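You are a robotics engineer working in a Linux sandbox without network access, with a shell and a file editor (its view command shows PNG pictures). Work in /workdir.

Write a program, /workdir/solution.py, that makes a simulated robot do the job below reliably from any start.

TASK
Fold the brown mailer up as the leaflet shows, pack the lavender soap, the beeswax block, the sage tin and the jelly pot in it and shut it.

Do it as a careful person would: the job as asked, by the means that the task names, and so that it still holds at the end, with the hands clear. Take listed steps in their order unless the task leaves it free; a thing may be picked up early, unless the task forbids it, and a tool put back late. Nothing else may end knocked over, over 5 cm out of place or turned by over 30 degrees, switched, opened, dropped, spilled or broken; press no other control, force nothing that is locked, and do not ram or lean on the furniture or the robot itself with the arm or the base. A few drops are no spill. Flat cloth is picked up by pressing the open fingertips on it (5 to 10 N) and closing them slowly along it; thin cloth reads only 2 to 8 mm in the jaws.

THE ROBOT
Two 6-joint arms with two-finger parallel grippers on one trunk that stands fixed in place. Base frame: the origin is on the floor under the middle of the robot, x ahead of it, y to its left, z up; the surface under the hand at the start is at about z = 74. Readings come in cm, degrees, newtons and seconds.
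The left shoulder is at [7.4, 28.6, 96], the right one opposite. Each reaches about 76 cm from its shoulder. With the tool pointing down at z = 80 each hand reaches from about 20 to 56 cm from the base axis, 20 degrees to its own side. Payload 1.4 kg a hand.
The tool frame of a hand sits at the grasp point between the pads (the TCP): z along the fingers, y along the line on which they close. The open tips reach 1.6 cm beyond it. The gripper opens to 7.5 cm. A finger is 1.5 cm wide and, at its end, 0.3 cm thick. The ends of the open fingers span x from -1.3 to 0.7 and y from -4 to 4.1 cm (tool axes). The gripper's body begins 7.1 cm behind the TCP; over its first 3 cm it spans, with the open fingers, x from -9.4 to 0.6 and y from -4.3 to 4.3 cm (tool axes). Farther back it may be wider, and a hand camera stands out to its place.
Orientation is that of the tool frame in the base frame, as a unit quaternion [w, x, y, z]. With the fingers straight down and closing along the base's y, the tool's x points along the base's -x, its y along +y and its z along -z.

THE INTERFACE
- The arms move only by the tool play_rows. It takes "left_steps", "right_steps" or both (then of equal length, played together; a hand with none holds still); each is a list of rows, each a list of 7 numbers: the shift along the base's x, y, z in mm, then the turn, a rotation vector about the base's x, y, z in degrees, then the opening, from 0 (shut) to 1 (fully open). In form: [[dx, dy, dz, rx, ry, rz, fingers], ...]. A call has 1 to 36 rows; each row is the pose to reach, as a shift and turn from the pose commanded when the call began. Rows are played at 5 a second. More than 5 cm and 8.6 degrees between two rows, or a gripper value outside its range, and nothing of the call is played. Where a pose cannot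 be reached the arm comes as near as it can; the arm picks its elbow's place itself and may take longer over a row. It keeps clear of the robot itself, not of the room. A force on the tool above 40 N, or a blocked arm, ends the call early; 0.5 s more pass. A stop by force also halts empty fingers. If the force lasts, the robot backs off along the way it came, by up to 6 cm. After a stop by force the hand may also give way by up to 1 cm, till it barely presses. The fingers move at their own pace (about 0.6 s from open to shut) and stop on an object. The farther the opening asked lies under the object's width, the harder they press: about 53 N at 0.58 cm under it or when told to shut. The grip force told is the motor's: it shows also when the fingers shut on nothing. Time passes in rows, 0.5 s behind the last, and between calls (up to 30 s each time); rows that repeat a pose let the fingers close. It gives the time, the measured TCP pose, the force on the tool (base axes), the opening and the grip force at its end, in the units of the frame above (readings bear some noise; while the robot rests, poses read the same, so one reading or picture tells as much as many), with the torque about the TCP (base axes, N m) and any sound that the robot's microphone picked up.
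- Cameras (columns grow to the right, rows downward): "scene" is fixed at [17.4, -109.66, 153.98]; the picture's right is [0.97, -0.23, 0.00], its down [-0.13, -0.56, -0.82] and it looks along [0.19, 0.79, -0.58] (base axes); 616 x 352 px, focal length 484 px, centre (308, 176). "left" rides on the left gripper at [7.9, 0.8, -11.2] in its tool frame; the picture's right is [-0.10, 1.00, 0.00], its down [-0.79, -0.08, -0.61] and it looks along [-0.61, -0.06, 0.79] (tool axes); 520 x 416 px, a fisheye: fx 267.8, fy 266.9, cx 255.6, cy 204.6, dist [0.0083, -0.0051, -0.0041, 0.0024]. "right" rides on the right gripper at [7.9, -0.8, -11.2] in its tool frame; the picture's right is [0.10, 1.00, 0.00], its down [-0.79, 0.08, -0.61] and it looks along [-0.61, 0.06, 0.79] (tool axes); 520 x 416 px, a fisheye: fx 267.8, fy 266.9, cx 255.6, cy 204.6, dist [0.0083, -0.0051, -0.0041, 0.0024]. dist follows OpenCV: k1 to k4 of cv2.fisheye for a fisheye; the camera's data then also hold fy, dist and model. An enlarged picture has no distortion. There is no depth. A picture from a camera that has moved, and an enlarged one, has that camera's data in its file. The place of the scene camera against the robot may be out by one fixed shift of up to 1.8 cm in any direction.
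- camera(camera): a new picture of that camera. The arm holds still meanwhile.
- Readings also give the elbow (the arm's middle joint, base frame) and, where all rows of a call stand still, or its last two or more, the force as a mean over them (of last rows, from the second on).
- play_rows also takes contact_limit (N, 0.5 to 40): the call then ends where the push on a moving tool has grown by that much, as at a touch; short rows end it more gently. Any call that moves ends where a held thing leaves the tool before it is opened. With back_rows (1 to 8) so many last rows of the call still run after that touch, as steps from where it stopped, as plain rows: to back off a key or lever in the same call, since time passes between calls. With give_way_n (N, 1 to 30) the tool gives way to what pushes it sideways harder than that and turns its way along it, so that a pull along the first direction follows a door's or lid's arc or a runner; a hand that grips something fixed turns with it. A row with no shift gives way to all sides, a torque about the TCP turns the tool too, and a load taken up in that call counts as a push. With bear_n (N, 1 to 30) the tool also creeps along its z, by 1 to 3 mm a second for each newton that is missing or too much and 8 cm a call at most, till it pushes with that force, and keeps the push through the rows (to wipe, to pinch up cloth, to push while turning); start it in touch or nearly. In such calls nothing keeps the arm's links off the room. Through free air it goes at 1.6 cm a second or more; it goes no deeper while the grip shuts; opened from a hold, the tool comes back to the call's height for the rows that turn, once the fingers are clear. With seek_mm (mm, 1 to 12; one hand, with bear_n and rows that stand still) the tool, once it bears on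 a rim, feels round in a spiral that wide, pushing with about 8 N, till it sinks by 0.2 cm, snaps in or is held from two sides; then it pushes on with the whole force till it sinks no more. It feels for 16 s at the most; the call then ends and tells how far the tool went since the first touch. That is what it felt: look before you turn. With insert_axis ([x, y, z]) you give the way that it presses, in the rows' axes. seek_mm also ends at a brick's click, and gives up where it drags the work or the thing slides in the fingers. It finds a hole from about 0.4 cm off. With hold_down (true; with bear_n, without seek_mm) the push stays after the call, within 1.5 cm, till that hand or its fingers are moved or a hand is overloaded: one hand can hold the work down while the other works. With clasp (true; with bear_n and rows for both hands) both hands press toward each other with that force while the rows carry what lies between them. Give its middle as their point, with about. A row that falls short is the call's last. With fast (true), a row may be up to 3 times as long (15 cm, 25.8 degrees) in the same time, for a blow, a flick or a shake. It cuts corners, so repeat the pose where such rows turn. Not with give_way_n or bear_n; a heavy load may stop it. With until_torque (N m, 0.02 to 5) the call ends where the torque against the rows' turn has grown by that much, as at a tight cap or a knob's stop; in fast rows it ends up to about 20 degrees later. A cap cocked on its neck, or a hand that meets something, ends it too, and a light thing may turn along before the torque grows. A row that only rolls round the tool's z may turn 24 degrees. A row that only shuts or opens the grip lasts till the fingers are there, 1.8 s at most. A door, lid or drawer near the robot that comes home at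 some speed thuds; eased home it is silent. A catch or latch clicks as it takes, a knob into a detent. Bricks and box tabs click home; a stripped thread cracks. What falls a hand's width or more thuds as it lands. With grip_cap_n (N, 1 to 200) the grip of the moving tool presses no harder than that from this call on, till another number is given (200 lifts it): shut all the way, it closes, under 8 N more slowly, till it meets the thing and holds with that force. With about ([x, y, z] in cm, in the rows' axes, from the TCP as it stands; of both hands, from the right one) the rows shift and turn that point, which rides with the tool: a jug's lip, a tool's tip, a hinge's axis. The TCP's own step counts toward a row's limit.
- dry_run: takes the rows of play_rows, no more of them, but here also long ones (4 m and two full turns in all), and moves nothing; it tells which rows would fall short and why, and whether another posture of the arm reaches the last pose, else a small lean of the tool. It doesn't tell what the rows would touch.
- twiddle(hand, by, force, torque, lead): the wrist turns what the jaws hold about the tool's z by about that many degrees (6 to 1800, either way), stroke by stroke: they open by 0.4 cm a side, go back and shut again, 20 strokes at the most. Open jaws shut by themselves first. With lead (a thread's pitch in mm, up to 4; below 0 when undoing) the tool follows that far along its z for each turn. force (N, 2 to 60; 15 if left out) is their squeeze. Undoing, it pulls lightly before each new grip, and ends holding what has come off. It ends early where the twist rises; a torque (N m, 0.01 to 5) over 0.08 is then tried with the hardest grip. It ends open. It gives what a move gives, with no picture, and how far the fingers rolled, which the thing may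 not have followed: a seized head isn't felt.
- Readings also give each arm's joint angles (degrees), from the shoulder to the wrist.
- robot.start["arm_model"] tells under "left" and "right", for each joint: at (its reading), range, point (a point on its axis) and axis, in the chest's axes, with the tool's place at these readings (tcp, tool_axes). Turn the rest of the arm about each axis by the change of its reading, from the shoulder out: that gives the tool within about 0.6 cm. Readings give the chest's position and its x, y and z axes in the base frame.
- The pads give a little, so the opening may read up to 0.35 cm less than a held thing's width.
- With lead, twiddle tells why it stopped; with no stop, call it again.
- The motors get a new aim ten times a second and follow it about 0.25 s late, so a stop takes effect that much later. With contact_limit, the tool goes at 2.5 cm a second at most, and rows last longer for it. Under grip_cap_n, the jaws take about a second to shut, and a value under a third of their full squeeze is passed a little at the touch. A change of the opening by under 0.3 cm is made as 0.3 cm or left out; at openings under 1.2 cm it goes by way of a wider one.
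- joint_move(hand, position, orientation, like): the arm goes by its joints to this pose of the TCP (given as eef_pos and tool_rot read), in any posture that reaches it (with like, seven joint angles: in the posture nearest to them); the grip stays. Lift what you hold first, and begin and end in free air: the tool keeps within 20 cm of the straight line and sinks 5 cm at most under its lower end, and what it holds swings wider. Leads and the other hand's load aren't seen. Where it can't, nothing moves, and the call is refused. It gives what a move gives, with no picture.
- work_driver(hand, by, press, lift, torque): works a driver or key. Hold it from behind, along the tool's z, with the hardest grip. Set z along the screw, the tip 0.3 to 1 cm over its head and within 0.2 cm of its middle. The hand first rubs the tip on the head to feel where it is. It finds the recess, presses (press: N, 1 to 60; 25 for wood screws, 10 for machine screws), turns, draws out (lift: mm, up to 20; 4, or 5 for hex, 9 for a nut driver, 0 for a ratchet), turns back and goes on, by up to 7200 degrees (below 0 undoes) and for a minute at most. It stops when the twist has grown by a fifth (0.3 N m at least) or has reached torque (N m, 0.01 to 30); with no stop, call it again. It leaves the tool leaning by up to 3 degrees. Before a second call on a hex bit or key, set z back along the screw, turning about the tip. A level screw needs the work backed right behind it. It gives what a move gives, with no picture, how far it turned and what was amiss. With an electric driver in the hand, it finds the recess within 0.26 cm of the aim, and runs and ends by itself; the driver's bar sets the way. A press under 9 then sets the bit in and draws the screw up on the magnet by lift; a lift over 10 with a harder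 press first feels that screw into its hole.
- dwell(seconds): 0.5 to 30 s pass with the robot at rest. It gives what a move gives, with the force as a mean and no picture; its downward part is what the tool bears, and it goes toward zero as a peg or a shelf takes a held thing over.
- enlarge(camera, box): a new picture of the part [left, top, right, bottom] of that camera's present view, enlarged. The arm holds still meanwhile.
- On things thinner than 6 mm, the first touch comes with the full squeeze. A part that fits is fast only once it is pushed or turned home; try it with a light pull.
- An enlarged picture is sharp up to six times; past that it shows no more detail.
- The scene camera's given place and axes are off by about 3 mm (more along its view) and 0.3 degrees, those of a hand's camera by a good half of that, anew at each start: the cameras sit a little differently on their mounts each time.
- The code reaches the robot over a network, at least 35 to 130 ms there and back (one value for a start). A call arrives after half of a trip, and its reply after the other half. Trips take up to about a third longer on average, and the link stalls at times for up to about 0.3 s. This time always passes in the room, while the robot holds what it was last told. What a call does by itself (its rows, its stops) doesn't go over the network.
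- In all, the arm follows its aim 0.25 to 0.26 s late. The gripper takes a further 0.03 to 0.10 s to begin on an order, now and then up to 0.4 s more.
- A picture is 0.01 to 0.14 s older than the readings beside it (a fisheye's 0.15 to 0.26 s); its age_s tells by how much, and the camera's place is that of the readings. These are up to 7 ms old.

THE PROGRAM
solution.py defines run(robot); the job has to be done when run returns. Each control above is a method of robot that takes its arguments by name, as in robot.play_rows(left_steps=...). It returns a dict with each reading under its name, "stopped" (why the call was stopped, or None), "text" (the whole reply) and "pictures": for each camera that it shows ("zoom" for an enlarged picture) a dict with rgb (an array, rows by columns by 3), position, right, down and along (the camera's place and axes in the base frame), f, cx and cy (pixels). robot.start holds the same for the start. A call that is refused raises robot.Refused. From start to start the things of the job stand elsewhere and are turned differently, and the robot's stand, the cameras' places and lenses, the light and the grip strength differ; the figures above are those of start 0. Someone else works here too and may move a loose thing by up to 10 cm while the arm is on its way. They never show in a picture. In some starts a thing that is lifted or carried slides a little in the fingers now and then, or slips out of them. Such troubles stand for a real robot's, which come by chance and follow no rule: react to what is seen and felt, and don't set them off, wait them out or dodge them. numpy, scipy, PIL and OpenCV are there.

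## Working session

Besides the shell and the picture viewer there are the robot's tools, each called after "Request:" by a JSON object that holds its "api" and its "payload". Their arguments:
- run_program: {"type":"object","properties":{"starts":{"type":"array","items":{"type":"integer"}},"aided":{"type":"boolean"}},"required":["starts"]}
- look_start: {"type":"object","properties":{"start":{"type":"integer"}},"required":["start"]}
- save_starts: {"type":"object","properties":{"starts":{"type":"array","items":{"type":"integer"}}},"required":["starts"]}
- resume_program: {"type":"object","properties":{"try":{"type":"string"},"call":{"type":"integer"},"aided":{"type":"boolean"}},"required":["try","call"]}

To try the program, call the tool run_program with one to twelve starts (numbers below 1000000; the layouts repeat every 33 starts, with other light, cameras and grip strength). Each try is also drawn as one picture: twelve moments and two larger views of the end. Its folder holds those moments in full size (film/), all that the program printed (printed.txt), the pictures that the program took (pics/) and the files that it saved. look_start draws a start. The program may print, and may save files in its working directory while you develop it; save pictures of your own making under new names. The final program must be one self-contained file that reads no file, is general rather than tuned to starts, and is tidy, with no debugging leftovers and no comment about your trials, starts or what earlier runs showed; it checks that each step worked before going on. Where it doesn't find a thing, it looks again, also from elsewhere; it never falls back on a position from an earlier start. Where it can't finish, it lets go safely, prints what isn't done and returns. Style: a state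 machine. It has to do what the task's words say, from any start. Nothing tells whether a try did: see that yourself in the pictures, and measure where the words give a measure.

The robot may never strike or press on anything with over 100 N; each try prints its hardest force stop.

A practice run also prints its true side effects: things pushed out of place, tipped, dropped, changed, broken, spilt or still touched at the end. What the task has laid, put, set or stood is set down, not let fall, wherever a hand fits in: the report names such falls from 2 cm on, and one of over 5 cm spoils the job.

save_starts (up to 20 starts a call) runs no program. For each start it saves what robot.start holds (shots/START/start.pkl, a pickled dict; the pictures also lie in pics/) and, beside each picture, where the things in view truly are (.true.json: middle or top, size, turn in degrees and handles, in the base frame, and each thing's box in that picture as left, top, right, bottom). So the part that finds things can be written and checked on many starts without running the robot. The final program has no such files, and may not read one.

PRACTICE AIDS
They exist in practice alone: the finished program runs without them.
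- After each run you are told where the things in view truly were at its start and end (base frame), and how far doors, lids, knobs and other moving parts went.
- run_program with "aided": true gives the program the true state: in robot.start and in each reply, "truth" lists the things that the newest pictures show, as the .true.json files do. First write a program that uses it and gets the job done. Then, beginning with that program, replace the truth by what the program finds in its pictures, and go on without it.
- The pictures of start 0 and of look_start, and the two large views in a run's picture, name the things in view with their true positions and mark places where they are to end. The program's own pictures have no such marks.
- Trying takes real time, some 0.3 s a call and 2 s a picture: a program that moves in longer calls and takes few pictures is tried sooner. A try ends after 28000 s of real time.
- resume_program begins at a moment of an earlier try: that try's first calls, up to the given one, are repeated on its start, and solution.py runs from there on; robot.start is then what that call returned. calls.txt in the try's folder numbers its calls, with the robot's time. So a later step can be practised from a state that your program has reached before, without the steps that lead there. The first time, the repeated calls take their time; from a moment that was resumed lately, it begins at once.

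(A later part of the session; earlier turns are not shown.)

```bash
cd /workdir/dev && wc -l src/* && cat src/l_job.py
```

```text
   194 src/a_geom.py
    94 src/b_kin.py
   228 src/c_fit.py
   253 src/d_world.py
   229 src/e_body.py
   341 src/f_plan.py
   139 src/g_things.py
   190 src/h_look.py
   327 src/i_hands.py
   436 src/j_fold.py
   126 src/k_pack.py
   333 src/l_job.py
  2890 total


# ---------------------------------------------------------------- the job

TRIES = dict(survey=4, clear=12, back_wall=14, front_wall=9, ears=12, side_walls=22, wings=10, pack=16, tuck=4, shut=9)


def beyond(point, low, high):
    """How far a point lies outside a rectangle."""
    return np.linalg.norm(point[:2] - np.clip(point[:2], low, high))


def wing_touch(side, holds):
    return Touch(side, 'wing' + SUFFIX[side], (19.8, 11.4 * SIGN[side]), holds, sidelong=True)


class Job(Packer):
    """The states of the job. Each does one step towards its goal, measures what came of it and names the next state."""

    def __init__(self, robot):
        super().__init__(robot)
        self.overview, self.roles, self.parked = [], {}, {}
        self.nudges = []

    def look_round(self, points):
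        return [self.overlook(side, (x, y * SIGN[side], TABLE), 36) for x, y in points for side in SIDES]

    def find_goods(self):
        for points in (SURVEY, WIDER_SURVEY):
            if any(thing.pose is None for thing in self.things):
                self.let_go()
                self.locate_goods(self.look_round(points))
                self.mind()
        missing = [thing.name for thing in self.things if thing.pose is None]
        if missing:
            raise Trouble('not found: ' + ', '.join(missing))

    def gauge(self, side, name):
        """Measures a fold that was just bent."""
        self.glance(side)
        angle = self.inspect(side, name)
        self.most[name] = ELASTIC + angle / KEPT if angle > 3 else 0.0

    def crease(self, name, touches, to, dwell, **options):
        """Folds a crease far over so that it stays, each time a little farther."""
        side = self.bend(name, touches, to + min(4 * self.attempts[name], 10), dwell, **options)
        self.attempts[name] += 1
        for ear in NAMES:
            if ear.startswith(name + 'ear'):
                self.belief.expect(ear, -6, 12)
        return side

    def wall_touches(self, wall, sides):
        """The ways to push a wall inwards while the mailer is held at its side."""
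        holds = [(side, self.side_spots(OTHER[side])) for side in sides]
        if wall == 'back':
            return [Touch(side, 'lid', (u, 8.2 * SIGN[side]), spots, sidelong=True) for u in (17, 19.5) for side, spots in holds]
        return [Touch(side, 'front', (-10.35, (5.5 if spots is FLOOR_SPOTS else -3) * SIGN[side]), spots) for side, spots in holds]

    def keep_on_bench(self, shift=2.0, degrees=7, bench=BENCH):
        """Takes the mailer to the bench if it lies farther off than this."""
        with contextlib.suppress(NoRoom):
            for slack in (1, 1.3, 1.6):
                if np.greater(gap(self.belief.box, bench), (slack * shift, slack * degrees)).any():
                    self.haul(bench)

    def survey(self):
        shots = self.look_round(SURVEY)
        if not self.locate_mailer(shots[:2], 20, 180) and not self.locate_mailer(shots + self.look_round(WIDER_SURVEY), 20, 180):
            raise Trouble('not found: the mailer')
        self.far_end = self.mailer()[:, 0].max()
        self.overview = shots
        self.locate_goods(shots)
        self.mind()
        self.find_goods()
        return 'clear'

    def hindrances(self, role, side, things):
        """What it costs a hand to pry the back wall off the table or to push it on, and which of these goods are in its way."""
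        def cost(goods):
            self.mind(only=goods)
            if role == 'pry':
                return max(self.plan_flick(side, ['backear' + SUFFIX[side]], *EAR_FLICK).cost, self.plan_pry(side).cost)
            return self.plan_push(wing_touch(side, []), 'back', stages(16, 110, 30), 4).cost + 0.15 * (side != self.roles['pry'])

        free = cost([])
        things = [thing for thing in things if cost([thing]) > free + 0.3]
        self.mind()
        return free + 0.2 * len(things), things

    def elbow_room(self, place):
        """How far a place is from the way of the mailer to the bench, and from the hands there."""
        stops = [blend(self.belief.box, FAR_BENCH, s) for s in np.linspace(0, 1, 7)] + [BENCH]
        swept = [apply(inverse(stop), place) for stop in stops]
        room = [beyond(point, -half, half) + 3.5 - i / 2 for i, point in enumerate(swept) for half in np.array([(12.5, 15.3), (6.3, 23.2)])]
        return min(room + [beyond(point, *corners) for point in swept[-2:] for corners in (((-2, -25), (5, 25)), ((-16, -18), (13, 18)))])

    def parking_places(self, thing, count=5):
        """Places (mailer frame) on the bare table that are out of the way."""
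        s, places = np.sign(thing.pose[1, 3] - self.belief.box[1, 3]), []
        others = [other.pose[:3, 3] for other in self.things if other is not thing and other.pose is not None] + [0 * Z]
        for place in np.array([(x, y * s, TABLE) for x in range(27, 61, 3) for y in range(30, 55, 3)]):
            ring = place + np.vstack([circle(5), circle(12)])
            bare = np.max([sample(view.bare, view.project(apply(inverse(camera), ring))[None])[0] for view, camera in map(self.sight, self.overview)], axis=0)
            near = min(beyond(apply(inverse(self.belief.box), place) * (1, SIGN[side], 1), (4, 10), (27, 29)) for side in self.roles.values())
            if bare.mean() > 0.9 and cdist([place], others).min() > 9.5 and self.elbow_room(place) > 6 and near > 4:
                places.append(place)
        if not places:
            raise NoRoom(f'there is no free place for the {thing.name}')
        places.sort(key=lambda place: np.hypot(place[0] - 42, place[1] - 33 * s) + 0.3 * np.linalg.norm(place - thing.pose[:3, 3]))
        return [inverse(self.belief.box) @ flat_pose(x, y, np.degrees(np.arctan2(y - 30 * s, x - 6))) for x, y, _ in places[:count]]

    def in_the_way(self):
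        """Shares the first steps out between the hands; gives the goods that have to be set aside."""
        loose = [thing for thing in self.things if thing.pose is not self.parked.get(thing.name)]
        blocking = [thing for thing in loose if self.elbow_room(thing.pose[:3, 3]) < 5]
        for role in ('pry', 'push'):
            plans = {side: self.hindrances(role, side, [thing for thing in loose if thing not in blocking])
                     for side in SIDES if self.roles.get(role, side) == side}
            self.roles[role] = min(plans, key=lambda side: plans[side][0])
            blocking += plans[self.roles[role]][1]
        return blocking

    def clear(self):
        """Sets aside the goods that lie where the mailer or the hands must go."""
        if not self.carried:
            self.find_goods()
            thing = max(self.in_the_way(), key=lambda thing: abs(thing.pose[1, 3]), default=None)
            if not thing:
                return 'back_wall'
            try:
                self.take_up(thing, self.parking_places(thing))
            except NoRoom:
                self.parked[thing.name] = thing.pose
                self.mind()
                return 'clear'
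        thing = self.carried
        self.set_down(self.parking_places(thing))
        self.parked[thing.name] = thing.pose
        return 'clear'

    def stands(self, wall):
        """Whether a wall stands upright enough; a little less will do after each attempt."""
        return self.belief.angles[wall] > 88 - 2.5 * self.attempts[wall]

    def back_wall(self):
        back = self.belief.angles['back']
        side = self.roles['pry' if back < 12 else 'push']
        ear = 'backear' + SUFFIX[side]
        if back < 12 and self.belief.angles[ear] < 6:
            self.flick(side, [ear], *EAR_FLICK)
            self.gauge(side, ear)
            return 'back_wall'
        if back < 12:
            self.pry(side)
        elif back < 30:
            self.bend('back', [wing_touch(side, FLOOR_SPOTS)], 85, 5, off=4, force=28)
            self.attempts['back'] = 0
        elif not self.stands('back'):
            try:
                side = self.crease('back', self.wall_touches('back', (side, OTHER[side])), 150, 60, off=3, force=28)
            except NoRoom:
                self.haul(blend(self.belief.box, BENCH, 0.45))
                return 'back_wall'
        else:
            return 'front_wall'
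        self.belief.loosen([ear, 'wing' + SUFFIX[side]], 6)
        self.belief.loosen(['lid'], 3)
        self.gauge(side, 'back')
        return 'back_wall'

    def front_wall(self):
        if self.belief.angles['front'] < 40:
            self.keep_on_bench(1.7, 8, FAR_BENCH)
            side = OTHER[self.roles['push']]
            self.scoop_front(side)
        elif not self.stands('front'):
            self.keep_on_bench()
            side = self.crease('front', self.wall_touches('front', self.free_first()), 149, 60, force=28)
        else:
            return 'ears'
        self.gauge(side, 'front')
        return 'front_wall'

    def ears(self):
        self.keep_on_bench()
        for side, (wall, u) in itertools.product(self.free_first(), (('front', -8.4), ('back', 8.6))):
            ear = wall + 'ear' + SUFFIX[side]
            if self.belief.doubts[ear] > 4:
                self.inspect(self.free_first()[0], ear)
            if self.belief.angles[ear] < 76:
                self.crease(ear, [Touch(side, ear, (u, 13.5 * SIGN[side]), FLOOR_SPOTS)], 148, 15, force=24)
                self.belief.loosen([wall], 6)
                self.gauge(side, ear)
                return 'ears'
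        return 'side_walls'

    def side_walls(self):
        sides = [side for side in self.free_first() if side not in self.locked]
        if not sides:
            return 'wings'
        angles = self.belief.angles
        side = max(sides, key=lambda side: angles['outer' + SUFFIX[side]] > 22)
        outer = 'outer' + SUFFIX[side]
        slack = [wall for wall in WALLS if angles[wall] < (85, 84, 0)[self.nudges.count(wall)]]
        if angles[outer] < 22:
            self.flick(side, flap_of(side), *FLAP_FLICK)
            self.gauge(side, outer)
        elif slack:
            self.nudges.append(slack[0])
            self.gauge(self.bend(slack[0], self.wall_touches(slack[0], (side, OTHER[side])), 98), slack[0])
        elif max(self.overhang(side)) > (-0.15, 0.1, 0.2, 0.4, np.inf)[self.nudges.count('lid') + len(self.locked)]:
            self.nudges.append('lid')
            self.gauge(side, self.straighten(side))
        else:
            self.nudges.clear()
            clicks = self.clicks
            self.roll(side)
            if self.clicks > clicks or not self.sprang_open(side):
                self.press_home(side)
            if self.clicks > clicks:
                self.locked.add(side)
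                self.belief.fix(wall_of(side) + list(WALLS) * (len(self.locked) - 1), 90)
        return 'side_walls'

    def wings(self):
        if max(self.belief.angles['wingL'], self.belief.angles['wingR']) < 40:
            self.keep_on_bench(1.2, 4)
        for side in self.free_first():
            wing = 'wing' + SUFFIX[side]
            if self.belief.angles[wing] < 40:
                self.turn_wing(side)
            elif self.belief.angles[wing] < 80:
                side = self.crease(wing, [Touch(hand, wing, (18.6, 12.8 * SIGN[side]), FLOOR_SPOTS) for hand in (side, OTHER[side])], 150, 15)
            else:
                continue
            self.belief.loosen(['lid'], 3)
            self.gauge(side, wing)
            return 'wings'
        return 'pack'

    def packed(self, thing):
        return thing.pose is not None and not beyond(apply(inverse(self.belief.box), thing.pose[:3, 3]), 1 - FLOOR_HALF, FLOOR_HALF - 1)

    def towards_slot(self, step, thing):
        """A thing goes straight to its place in the tray, or by way of one where it can be grasped better."""
        try:
            step([slot_of(thing)])
        except NoRoom:
            step(self.parking_places(thing))

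    def pack(self):
        if not self.carried:
            self.find_goods()
            loose = [thing for thing in self.things if not self.packed(thing)]
            if not loose:
                return 'tuck'
            self.towards_slot(partial(self.take_up, loose[0]), loose[0])
        self.towards_slot(self.set_down, self.carried)
        return 'pack'

    def tuck(self):
        if self.belief.angles['tuck'] > 35:
            return 'shut'
        self.keep_on_bench(1.5, 6)
        self.gauge(self.turn_tuck(), 'tuck')
        return 'tuck'

    def shut(self):
        lid = self.belief.angles['lid']
        if lid > 85:
            return 'done'
        if lid > 66:
            side = self.press_lid()
        elif lid > 18:
            side = self.reopen()
        else:
            self.keep_on_bench(1.5, 6)
            side = self.shut_lid()
        if self.inspect(side, 'lid') < 66:
            self.inspect(side, 'tuck')
        return 'shut'

    def put_back(self):
        if self.carried:
            self.set_down(self.parking_places(self.carried))

    def loosen_hands(self):
        """Stops pushing, lets go of the mailer and draws both hands clear; what is carried stays in the fingers."""
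        self.holder = None
        for side in sorted(SIDES, key=lambda side: -self.arms[side].push[2]):
            if side != self.carrier:
                self.anchor(side)
                if side in self.busy and self.arms[side].width > 0.1:
                    self.grip(side, min(self.arms[side].width + 2.5, OPEN), grip_cap_n=200)
                T, tip = self.meant(side), self.tip(side)
                inside = beyond(tip, -FLOOR_HALF, FLOOR_HALF) < 1 and tip[2] < 8 and T[2, 2] < -0.6
                self.reach_for(side, shifted(T, (11 - tip[2]) * Z) if inside else shifted(drawn_back(T, 7), Z))
        self.busy &= {self.carrier}
        for side in SIDES:
            self.retire(side)

    def recover(self):
        if self.carried:
            self.check_grip()
        self.loosen_hands()
        if self.overview:
            self.belief.loosen(self.working, 35)
            self.doubt()
            shots = [self.overlook(side, self.belief.box[:3, 3], 36, 25) for side in SIDES if side != self.carrier]
            if not any(self.locate_mailer(shots, *reach) for reach in ((0, 0), (10, 30), (20, 180))):
                raise Trouble('not found: the mailer')

    def work(self):
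        state, tries, upsets = 'survey', dict.fromkeys(TRIES, 0), 0
        while state != 'done' and tries[state] < TRIES[state] and upsets < 5:
            try:
                if upsets:
                    self.recover()
                tries[state], upsets = tries[state] + 1, 0
                state = getattr(self, state)()
            except (Trouble, self.robot.Refused) as trouble:
                print(f'{state}: {trouble}')
                upsets += 1
        for step in (self.put_back, self.loosen_hands):
            with contextlib.suppress(Trouble, self.robot.Refused):
                step()
        if state != 'done':
            print('Not done:', ', '.join(list(TRIES)[list(TRIES).index(state):]))


def run(robot):
    Job(robot).work()
```

```bash
cd /workdir/dev && cat src/j_fold.py
```

```text
# ---------------------------------------------------------------- the folds of the mailer

BENCH, FAR_BENCH = flat_pose(40.7, 0, 0), flat_pose(43.5, 0, 0)
EAR_FLICK, FLAP_FLICK = ((8.9, 15.2), 32, 40), ((-0.5, 22.87), 8, 76)
BITE = np.array([28.5, 0, 0])
STRADDLES = [(v, tilt, back) for v in (0, 1.5) for tilt in (0, -10) for back in (1, -1)]


def flap_of(side):
    return wall_of(side)[:3]


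def rocked(degrees):
    """The motion of the mailer as it rocks back on the crease of its back wall."""
    return about((FLOOR_HALF[0], 0, 0), Y, degrees)


def scooping(side, tip, lean=43, width=OPEN, push=(0, 0, 0)):
    """The lower of a hand's open fingers before the front wall, with its tip at (x, z)."""
    s = SIGN[side]
    return Way(pad((tip[0], 6.5 * s, tip[1]), leaning(-15 * s, lean), heading(75 * s), X, width), width, push)


class Folder(Hands):
    """The ways in which the hands get at each fold."""

    # card that lies flat on the table

    def plan_flick(self, side, names, edge, first, to):
        """An open finger lifts the last of these panels twice: a little by friction on its cut edge, then from under that edge."""
        crease, inwards = names[0], -SIGN[side] * Y
        stances = [(ahead, back) for ahead in (0, 8, 16, 24) for back in (-1, 1)]

        def station(lean, angle, load, thrust, shift=0):
            folds = {**dict.fromkeys(names, 9 * load), crease: angle}
            angles = {**self.belief.angles, **folds}
            tip, normal = spot_on(angles, names[-1], (edge[0], SIGN[side] * edge[1]))
            along = panel_poses(angles)[names[-1]][:3, :3] @ inwards
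            lift = (load * MOMENT[crease[:-1]] - thrust * lever(angles, crease, tip, along)) / lever(angles, crease, tip, normal)
            tip = tip + 0.05 * normal + np.interp(angle, (20, 60), (0, 1.2)) * along + shift
            poses = [pad(tip, slanting(ahead, lean * inwards[1]), back * X, inwards, 3.0) for ahead, back in stances]
            return Station(poses, 3.0, thrust * along + lift * normal, folds, names, np.array([(ahead / 20) ** 2 for ahead, _ in stances]))

        off, ajar, rest = 1.2 * Z - 0.9 * inwards, rest_of(first) + 2, 0.85 * rest_of(to)
        rubbing = [(0, 0, 0, off), (0, 0, 5), (first / 2, first / (first + 6), 5), (first, 1, 4.5), (ajar, 0.1, 3), (ajar, 0, 0, -inwards)]
        lifting = ([(0, 0, 0, off), (0, 0, 3.5), (4, 0.6, 3.5)] + [(a, 1, 3) for a in stages(12, to, 15)]
                   + [((to + rest) / 2, 0.5, 2), (rest, 0, 0), (rest, 0, 0, -2.5 * inwards)])
        return self.plan_rigid(side, [station(6.5, *mark) for mark in rubbing] + [station(25, *mark) for mark in lifting])

    def seat(self, side, way):
        """Sets a fingertip on the table beside a cut edge and slides it against that."""
        inwards = -SIGN[side] * Y
        beside = shifted(way.T, -0.9 * inwards)
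        self.go({side: [shifted(beside, -0.5 * Z), Way(beside, None, -6 * Z)]}, speed=0.5)
        self.felt(side, TABLE)
        self.go({side: [Way(way.T, None, way.push + 3 * inwards - 6 * Z), Way(way.T, None, way.push - 5 * Z)]}, speed=0.5, leading=0)

    def flick(self, side, names, edge, first, to):
        course = self.prepare([(partial(self.plan_flick, side, names, edge, first, to), FLOOR_SPOTS)], 28)
        self.seat(side, course.ways[1])
        self.shove(side, course.ways[2:4], speed=0.8)
        self.robot.dwell(seconds=8)
        self.shove(side, course.ways[4:7], speed=0.6)
        self.seat(side, course.ways[7])
        self.shove(side, course.ways[8:], speed=0.9)
        self.belief.expect(names[0], self.creased(names[0], to), 9)
        self.belief.loosen(names[1:], 2.5)
        self.belief.nudged(0.3, 1)

    def plan_pry(self, side):
        """The lower of the open fingers slides in under the raised back ear and on under the back wall, and lifts that by its edge."""
        s = SIGN[side]
        stances = [(lean, yaw, roll) for lean in (64, 60) for yaw in (8, 15, 22, 29, 36) for roll in (0.75, 0.5, 0.25, 0)]
        dislike = np.array([(64 - lean) / 20 + ((yaw - 15) / 20) ** 2 + (0.75 - roll) ** 2 for lean, yaw, roll in stances])
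        spare = ('back', 'lid', 'backear' + SUFFIX[side], 'wing' + SUFFIX[side])

        def station(v, z, angle=0, force=0):
            tip, wall, poses = np.array([11.1, v * s, z]), panel_poses({'back': angle})['back'], []
            for lean, yaw, roll in stances:
                along = leaning(-90 * s, lean) + np.tan(np.radians(yaw)) * X
                edge = tip + along * (9.5 - v) * s / along[1]
                T = about(edge, -Y, roll * angle) @ pad(tip, along, -X, Z, 5.0)
                poses.append(shifted(T, apply(wall, edge * (1, 1, 0)) - edge + z * Z) if angle else T)
            return Station(poses, 5.0, force * (wall[:3, 2] - 0.25 * s * Y), {'back': angle}, spare, dislike)

        sliding = (18, 3), (16.5, 0.7), (15.3, 0.2), (14, 0.2), (11, 0.4), (9.8, 0.7), (6.6, 0.7)
        lifting = (7, 1.0, 25, 6), (7, 1.5 + min(self.attempts['back'] / 2, 1), 40, 7)
        leaving = (7.5, 0.3, 22), (12, 2), (17.5, 2)
        return self.plan_rigid(side, [station(*mark) for mark in sliding + lifting + leaving])

    def pry(self, side):
        far_ear = [(u, -v * SIGN[side], CARD) for u in (8.5, 10) for v in (11, 12.5)]
        course = self.prepare([(partial(self.plan_pry, side), far_ear)])
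        self.go({side: course.ways[1]}, speed=1.2)
        self.settle([side])
        self.watch(side)
        self.busy.add(side)
        self.go({side: course.ways[2:7]}, speed=0.6)
        self.go({side: self.here(side)}, leading=0)
        self.belief.loosen(['backear' + SUFFIX[side]], 8)
        self.belief.nudged(0.5, 2)
        self.hold(self.plan_hold(course, FLOOR_SPOTS, 28), 28, lying=False)
        self.belief.expect('back', self.creased('back', 42), 8)
        extra = 1.0
        for way in course.ways[7:9]:
            for _ in range(3):
                self.shove(side, [Way(way.T, None, extra * way.push)], speed=0.7)
                lag = apply(way.T, TIP * Z)[2] - self.tip(side)[2]
                extra = np.clip(extra + 0.35 * lag, 0.3, 1.6)
                if lag < 0.35:
                    break
        self.robot.dwell(seconds=5)
        self.shove(side, course.ways[9:])
        self.busy.discard(side)
        self.attempts['back'] += 1
        self.belief.nudged(0.7, 3)

    def plan_haul(self, side, places):
        s, steps = SIGN[side], [{}] * len(places)
        if side in self.locked:
            return self.plan_twist(side, 'outer' + SUFFIX[side], [(u, 15.2 * s) for u in (-3.6, -2, 0)], s * np.arange(270, 320, 7), steps, places)
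        return self.plan_twist(side, 'wing' + SUFFIX[side], [(19.8, 12.4 * s), (17.8, 12.2 * s)], s * np.arange(200, 290, 7), steps, places)

    def haul(self, goal):
        """Pinches a wing of the raised lid, or a finished side wall, and takes the mailer to a place on the table."""
        self.let_go()
        places = [blend(self.belief.box, goal, s) for s in (0.33, 0.67, 1)]
        course = min((self.plan_haul(side, places) for side in SIDES), key=lambda course: course.cost)
        side = course.side
        self.retire(OTHER[side])
        self.approach(course)
        self.seize(course)
        T = self.here(side)
        self.move({side: [shifted(place @ T, 0.5 * Z) for place in [self.belief.box] + places] + [goal @ T]}, speed=1.2)
        self.settle([side], 0.3)
        self.belief.box = goal
        self.belief.forget_place(1.0, 3.0)
        self.belief.loosen(['back', course.panel], 2.5)
        self.release(side)
        self.watch(side)
        self.inspect(side, 'back')

    def drape_front(self, side):
        """The other hand lifts the mailer by a wing, and lowers its front wall on the finger that this one slips under it."""
        other, box = OTHER[side], self.belief.box
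        sag = max(self.belief.angles['back'] - 70, 0)
        low = rocked(np.clip(sag - 7, 0, 12))
        edge = apply(low @ rocked(-sag), spot_on(self.belief.angles, 'front', (-12.38, 0))[0])
        high = shifted(low, (5.5 - edge[2]) * Z)
        course = self.plan_haul(other, [box @ high, box @ low])
        self.approach(course)
        self.seize(course)
        T = self.here(other)
        self.go({other: high @ T}, speed=1.0)
        self.go({side: scooping(side, (-9.2, 1.5))}, speed=0.8)
        self.settle([side], 0.2, 2)
        self.go({other: low @ T}, speed=0.8)
        self.release(other, 10)
        self.belief.loosen(['back', course.panel], 7)

    def scoop_front(self, side):
        """A finger gets under the front wall and, as the other hand presses the floor down, raises it."""
        s, other = SIGN[side], OTHER[side]

        def raising(angle):
            point, towards = spot_on({'front': angle}, 'front', (-11.15, 0))
            if angle < 47:
                point = spot_on({'front': angle}, 'front', (-12.38, 0))[0] + np.interp(angle, (20, 47), (3, 1.23)) * leaning(0, 43)
                towards = unit(towards + 0.4 * X)
            return scooping(side, point[::2], np.interp(angle, (60, 140), (43, 48)), np.interp(angle, (25, 50), (6, 2.4)),
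                            self.spring('front', angle) / 4.7 * towards)

        self.let_go()
        self.arrive(side, scooping(side, (-15.5, 3.5), 40))
        self.go({side: scooping(side, (-15, 1.5), 40)}, speed=1.0)
        self.busy.add(side)
        if self.belief.angles['front'] < 24:
            self.drape_front(side)
        T = hand((0.8, -3.8 * s, CARD + 0.25), slanting(3, 21 * s), heading(-110 * s))
        self.cloud = np.vstack([self.cloud] + [self.mailer(spare=['floor'], place=self.belief.box @ rocked(tilt)) for tilt in (8, 16, 24)])
        self.bring(other, Way(shifted(T, (-4, -4 * s, 8)), 0))
        self.mind()
        self.go({other: shifted(T, (-0.5, 0, 3.5))}, speed=1.5)
        self.settle([other], 0.3)
        self.go({other: T}, speed=0.7)
        self.go({other: Way(T, None, -12 * Z)}, speed=0.7)
        self.bear_down(other, 28)
        self.belief.box = self.belief.box @ flat_pose(0.9, 0, -4.5 * s, 0)
        self.belief.nudged(1.0, 4)
        self.belief.expect('front', 16 + 0.7 * self.belief.angles['front'], 8)
        self.belief.expect('back', 75, 7)
        self.glance(side)
        self.shove(side, [raising(a) for a in (30, 40, 50, 60, 75, 90, 105, 115, 125)], speed=0.8)
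        self.robot.dwell(seconds=5)
        self.shove(side, [raising(a) for a in (105, 85, 70, 55)])
        self.reach_for(side, shifted(self.meant(side), (-2.5, 0, 3)))
        self.busy.discard(side)
        self.belief.expect('front', self.creased('front', 115), 12)
        self.belief.nudged(1.3, 6)
        self.let_go()

    # the side walls

    def overhang(self, side):
        """How far the lid's edge and its wing jut into the way of a side flap."""
        return [5.65 - spot_on(self.belief.angles, 'wing' + SUFFIX[side], (u, v * SIGN[side]), -1)[0][0] for u, v in ((18, 8.72), (17, 12.5))]

    def straighten(self, side):
        """Bends the lid or its wing back from a side flap, while the other hand keeps the back wall upright by its ear."""
        s, wing = SIGN[side], 'wing' + SUFFIX[side]
        name, spot = ('lid', (21.5, 6 * s)) if self.belief.angles['lid'] > 0.7 * self.belief.angles[wing] else (wing, (18.6, 12.8 * s))
        ear = [(u, -9.5 * s, 4.7) for u in (1.6, 2.4)]
        self.bend(name, [Touch(side, name, spot, ear)], -ELASTIC - 4 - 0.7 * self.belief.angles[name], 5)
        self.belief.loosen(['back', 'lid'], 4)
        return name

    def rolling(self, side, raised, rolled, force, reach=4.3, slack=0.0):
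        """The inner finger on a side flap that is raised and rolled by these angles."""
        s, (outer, top, inner) = SIGN[side], flap_of(side)
        folds = {outer: raised, top: min(0.75 * rolled, 90), inner: rolled - min(0.75 * rolled, 90)}
        lean = np.interp(raised + rolled, (40, 106, 178), (35, 28, 0)) if rolled < 85 else 1.3 * (90 - raised)
        width = (np.interp(rolled, (55, 72, 88, 105, 120, 180), (0, 3, 6.8, 6.2, 5.1, 0.9)) + slack) * (max(raised, rolled) > 85)
        T = panel_poses(folds)[inner]
        push = force * (T[:3, 2] - s * T[:3, 1] * np.interp(raised + rolled, (150, 200), (0.4, 0)))
        if rolled >= 85 and raised < 90:
            push = force * panel_poses(folds)[outer][:3, 2]
        poses = [pad(apply(T, (u, s * (16.81 + reach), -0.15)) - s * slack / 2 * Y, slanting(ahead, -lean * s), -X, s * Y, min(width, OPEN))
                 for u in (-1.5, -0.5, 0.5) for ahead in (16, 22, 28, 34, 40)]
        return Station(poses, min(width, OPEN), push, folds, wall_of(side))

    def plan_roll(self, side):
        """The inner finger leads the flap over the ears; the outer one then comes down outside, and the two squeeze."""
        raised, top, inner = (self.belief.angles[name] for name in flap_of(side))
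        rolled = np.clip(top + inner, 4, 165)
        if rolled < 85:
            stations = [self.rolling(side, raised - 14, rolled, 0, reach=8), self.rolling(side, raised - 8, rolled, 0)]
        else:
            stations = [self.rolling(side, raised, rolled, 0, slack=1.5) for _ in range(2)]
            stations[0].poses = drawn_back(stations[0].poses, 7.0)
        stations += [self.rolling(side, (raised + 85) / 2, rolled + 4, 1.5), self.rolling(side, 88, rolled + 14, 3)]
        stations += [self.rolling(side, 90, a, np.interp(a, (35, 80, 105, 150, 180), (4, 5, 4, 4, 0)))
                     for a in (35, 55, 72, 88, 105, 120, 135, 150, 165, 180) if a > rolled + 14]
        return self.plan_rigid(side, stations)

    def roll(self, side):
        """Rolls a side wall over the ears, squeezes it and drags its tabs down till they click."""
        course = self.prepare([(partial(self.plan_roll, side), spots) for spots in (self.side_spots(OTHER[side], 4.7), FLOOR_SPOTS)], 22)
        clicks = self.clicks
        self.shove(side, course.ways[1:], speed=0.8)
        self.busy.add(side)
        self.grip(side, 0)
        for push in (0, 12, 18, 24):
            if self.clicks == clicks:
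                self.go({side: Way(course.ways[-1].T, 0, -push * Z)}, speed=0.8, hold=5, grip_cap_n=9)
        self.go({side: course.ways[-1].T})
        self.grip(side, 3.0)
        self.go({side: shifted(self.meant(side), 7.5 * Z)}, speed=1.5, grip_cap_n=200)
        self.busy.discard(side)

    def sprang_open(self, side):
        """Looks whether a side wall has come unrolled."""
        outer, top, inner = flap_of(side)
        for name, angle, spread in ((outer, 48, 6), (top, 30, 2), (inner, 35, 25)):
            self.belief.expect(name, angle, spread)
        return self.inspect(side, outer) < 75

    def press(self, side, spot, force, dwell=0):
        poses = touching(np.array(spot), -Z, UPRIGHT)
        course = self.plan_rigid(side, [Station(shifted(poses, 3 * Z), dislike=3 * (1 + poses[:, 2, 2])), Station(poses, push=-force * Z, spare=['lid'] * (dwell > 0))],
                                 others=self.balls(OTHER[side]))
        above, down = course.ways
        self.approach(course)
        self.go({side: [down.T, down]}, speed=0.7, hold=2 + 5 * dwell)
        self.go({side: [down.T, above]})

    def press_home(self, side):
        """Presses on the top of a rolled wall."""
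        for name in flap_of(side):
            self.belief.expect(name, 90, 2.5)
        self.press(side, (0.7, 9.35 * SIGN[side], RIM + 0.1), 19)

    # the lid

    def turn_wing(self, side, to=120):
        """Pinches a wing of the lid and turns it in."""
        s, wing = SIGN[side], 'wing' + SUFFIX[side]
        first = self.belief.angles[wing]
        steps = [{wing: a} for a in stages(first, to, 30)[1:]] + [{wing: 0.6 * to}]
        course = self.prepare([(partial(self.plan_twist, side, wing, [(20.3, 12.4 * s)], s * np.arange(220, 280, 10), steps),
                                self.side_spots(OTHER[side]))])
        self.seize(course)
        self.twist(course, [{wing: a} for a in stages(first, to, 12)])
        self.robot.dwell(seconds=5)
        self.twist(course, [{wing: a} for a in stages(to, 0.6 * to, 12)])
        self.release(side)
        self.belief.expect(wing, self.creased(wing, to), 9)
        self.belief.nudged(0.3, 1)

    def plan_tuck(self, side, to):
        lid = 80 - self.belief.angles['back']
        steps = [{'lid': lid, 'tuck': a} for a in (to / 3, to * 2 / 3, to)] + [{'tuck': 0.55 * to}]
        course = self.plan_twist(side, 'tuck', [(27.6, 5.0 * SIGN[side])], SIGN[side] * np.arange(180, 260, 10), steps)
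        course.lid, course.to = lid, to
        return course

    def turn_tuck(self):
        """Pinches the tuck flap and turns it towards the tray; gives the hand that did."""
        course = self.prepare([(partial(self.plan_tuck, side, to), self.side_spots(OTHER[side])) for to in (90, 80) for side in self.free_first()])
        first, lid, to = self.belief.angles, course.lid, course.to
        self.seize(course)
        self.twist(course, [{'lid': first['lid'] + min(2 * s, 1) * (lid - first['lid']), 'tuck': first['tuck'] + s * (to - first['tuck'])}
                            for s in np.linspace(0, 1, 8)])
        self.robot.dwell(seconds=15)
        self.twist(course, [{'lid': lid, 'tuck': 0.8 * to}, {'tuck': 0.55 * to}])
        self.release(course.side)
        self.belief.expect('tuck', self.creased('tuck', to, True), 6)
        self.belief.loosen(['lid'], 3)
        return course.side

    def plan_reopen(self, side):
        def station(lid, force=0.0, off=0.0):
            angles = {**self.belief.angles, 'lid': lid}
            edge = spot_on(angles, 'tuck', (29.85, 2 * SIGN[side]))[0]
            poses = touching(edge - off * X, X, UPRIGHT) @ pose(p=1.5 * Z)
            return Station(poses, 0, force * X, {'lid': lid}, ['tuck'], 4 * (UPRIGHT[:, 0, 2] - 0.55) ** 2 + UPRIGHT[:, 0, 0] ** 2)

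        lid = self.belief.angles['lid']
        return self.plan_rigid(side, [station(lid, off=2.5)] + [station(a, 2.5) for a in stages(lid, -28, 15)] + [station(5, off=2.5)])

    def reopen(self):
        """Pushes a lid that hangs over the tray back by the edge of its tuck flap; gives the hand that did."""
        course = self.prepare([(partial(self.plan_reopen, side), self.side_spots(OTHER[side])) for side in self.free_first()])
        self.shove(course.side, course.ways[1:-1])
        self.robot.dwell(seconds=10)
        self.shove(course.side, course.ways[-1:])
        self.belief.expect('lid', 0, 9)
        return course.side

    def straddling(self, side, lid, tuck, gape=0.0, bite=BITE):
        """Open fingers across the ridge between lid and tuck flap: one at a point of the flap, the other gape cm above the lid."""
        folds = {'lid': lid, 'tuck': tuck}
        angles = {**self.belief.angles, **folds}
        low, (high, downwards) = apply(panel_poses(angles)['tuck'], bite), spot_on(angles, 'lid', (20.5, 0))
        levers = np.array([[lever(angles, crease, low, axis) for axis in (X, Z)] for crease in folds])
        push = np.linalg.solve(levers, [self.spring(crease, angle) for crease, angle in folds.items()]) @ (X, Z)
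        if gape < 0.5:
            push = 2.6 * downwards + np.interp(lid, (35, 65), (4.5, 3)) * np.cross(downwards, Y)
        lean = max(lid + tuck / 2 - 92, np.interp(tuck, (50, 116), (20, 1)))
        width = min(((low - high) @ downwards + gape) / (turn(Y, -lean)[:, 0] @ -downwards), OPEN)
        poses = [pad(low + v * SIGN[side] * Y, turn(Y, -lean) @ turn(X, tilt * SIGN[side]) @ -Z, back * Y, X, width) for v, tilt, back in STRADDLES]
        return Station(poses, width, push, folds, ('lid', 'tuck'))

    def lid_pressing(self, side, lid, lean, width, force):
        folds = {'lid': lid, 'tuck': 180 - lid}
        high = spot_on({**self.belief.angles, **folds}, 'lid', (20.7, 0))[0]
        poses = [pad(high + v * SIGN[side] * Y, turn(Y, -lean) @ turn(X, tilt * SIGN[side]) @ -Z, back * Y, -X, width) for v, tilt, back in STRADDLES]
        return Station(poses, width, -force * Z, folds, ('lid', 'tuck'))

    def plan_shut(self, side):
        lid, tuck = self.belief.angles['lid'], self.belief.angles['tuck']
        marks = [(lid + s ** 0.7 * (25 - lid), tuck + s * (114 - tuck), 1.5 - 0.9 * s ** 4) for s in np.linspace(0.2, 1, 5)]
        marks += [(a, 117, 0) for a in (29, 38, 46, 53, 59, 65, 71)]
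        before = [self.straddling(side, lid, tuck, 1.5) for _ in range(2)]
        for station, off in zip(before, (4.0, 0.8)):
            station.poses, station.push = shifted(station.poses, off * Z), 0 * Z
        pressing = [self.lid_pressing(side, *mark) for mark in ((77, 14, 5.7, 5), (84, 0, 6.3, 6), (92, 0, 6.3, 9), (72, 0, 6.3, 0))]
        course = self.plan_rigid(side, before + [self.straddling(side, *mark) for mark in marks] + pressing)
        course.marks = marks
        return course

    def post_watcher(self, course):
        """The idle hand goes to where it sees the tuck flap from the front and the side."""
        side = OTHER[course.side]
        sight = unit([0.55, -0.65 * SIGN[side], -0.5])
        station = Station(viewing(np.array([-3, 2 * SIGN[side], 11]), 29), dislike=8 * (1 - ATTITUDES @ SIGHT @ sight))
        self.approach(self.plan_rigid(side, [station], others=self.swept(course), cloud=self.wake(course)))

    def steer(self, course, lid, tuck, gape):
        """Moves the straddling hand, with the card where it lies on the fingers, towards these folds; the other hand sees what came of it."""
        side, poses = course.side, panel_poses(self.belief.angles)
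        low, high = sorted(apply(self.here(side), [(0, s * self.arms[side].width / 2, TIP) for s in (-1, 1)]), key=lambda tip: tip[0])
        bite = np.clip(apply(inverse(poses['tuck']), low), (26.9, 0, -0.6), (28.9, 0, 0.6)) if course.touching else BITE
        if not gape:
            course.lead = poses['lid'][:3, 2] * (poses['lid'][:3, 2] @ course.lead)
            lid = min(lid, np.degrees(np.arccos((bite[0] - 24) / 12)))
            if course.touching == 2:
                gape = np.clip(-apply(inverse(poses['lid']), high)[2] - 0.1, -0.7, 0.4)
            course.touching = 2
        else:
            course.touching = 1
        way = self.straddling(side, lid, tuck, gape, bite).way(course.picks[0])
        self.shove(side, [Way(shifted(way.T, course.lead), way.grip, way.push)], speed=0.8)
        course.lead = np.clip(course.lead + 0.7 * (apply(way.T, TIP * Z) - self.tip(side)) * (1, 0, 1), -1.8, 1.8)
        self.belief.expect('lid', lid, 7)
        self.belief.expect('tuck', tuck, 9)
        self.belief.nudged(0.5, 1.5)
        self.digest(self.shoot(OTHER[side]))
        self.digest(self.shoot(side))

    def shut_lid(self):
        """One open hand folds the tuck flap under, leads it in behind the front wall and presses the lid home."""
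        self.let_go()
        course = min((self.plan_shut(side) for side in SIDES), key=lambda course: course.cost)
        side = course.side
        self.post_watcher(course)
        self.belief.loosen(['lid', 'tuck'], 2)
        self.approach(course)
        planned, course = course, self.plan_shut(side)
        course.picks, course.lead, course.touching = planned.picks, 0 * Z, 0
        self.go({side: course.stations[1].way(course.picks[0])}, speed=1.2)
        self.settle([side], 0.25, 2)
        self.busy.add(side)
        for lid, tuck, gape in course.marks:
            for _ in range(3):
                self.steer(course, lid, tuck, gape)
                if tuck < 110 or lid > 62 or self.belief.angles['tuck'] > 109:
                    break
            else:
                raise Trouble('the tuck flap does not fold under')
        *pressing, above = [station.way(course.picks[0]) for station in course.stations[-4:]]
        self.shove(side, pressing, speed=0.6)
        self.robot.dwell(seconds=30)
        self.shove(side, [Way(pressing[-1].T), above], speed=0.6)
        self.busy.discard(side)
        self.belief.expect('tuck', 90, 2)
        self.belief.expect('lid', 90, 5)
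        self.belief.nudged(1.0, 3)
        return side

    def press_lid(self):
        self.retire('right')
        self.press('left', (-2.5, 0, RIM), 12, 6)
        self.belief.expect('lid', 90, 5)
        return 'left'
```

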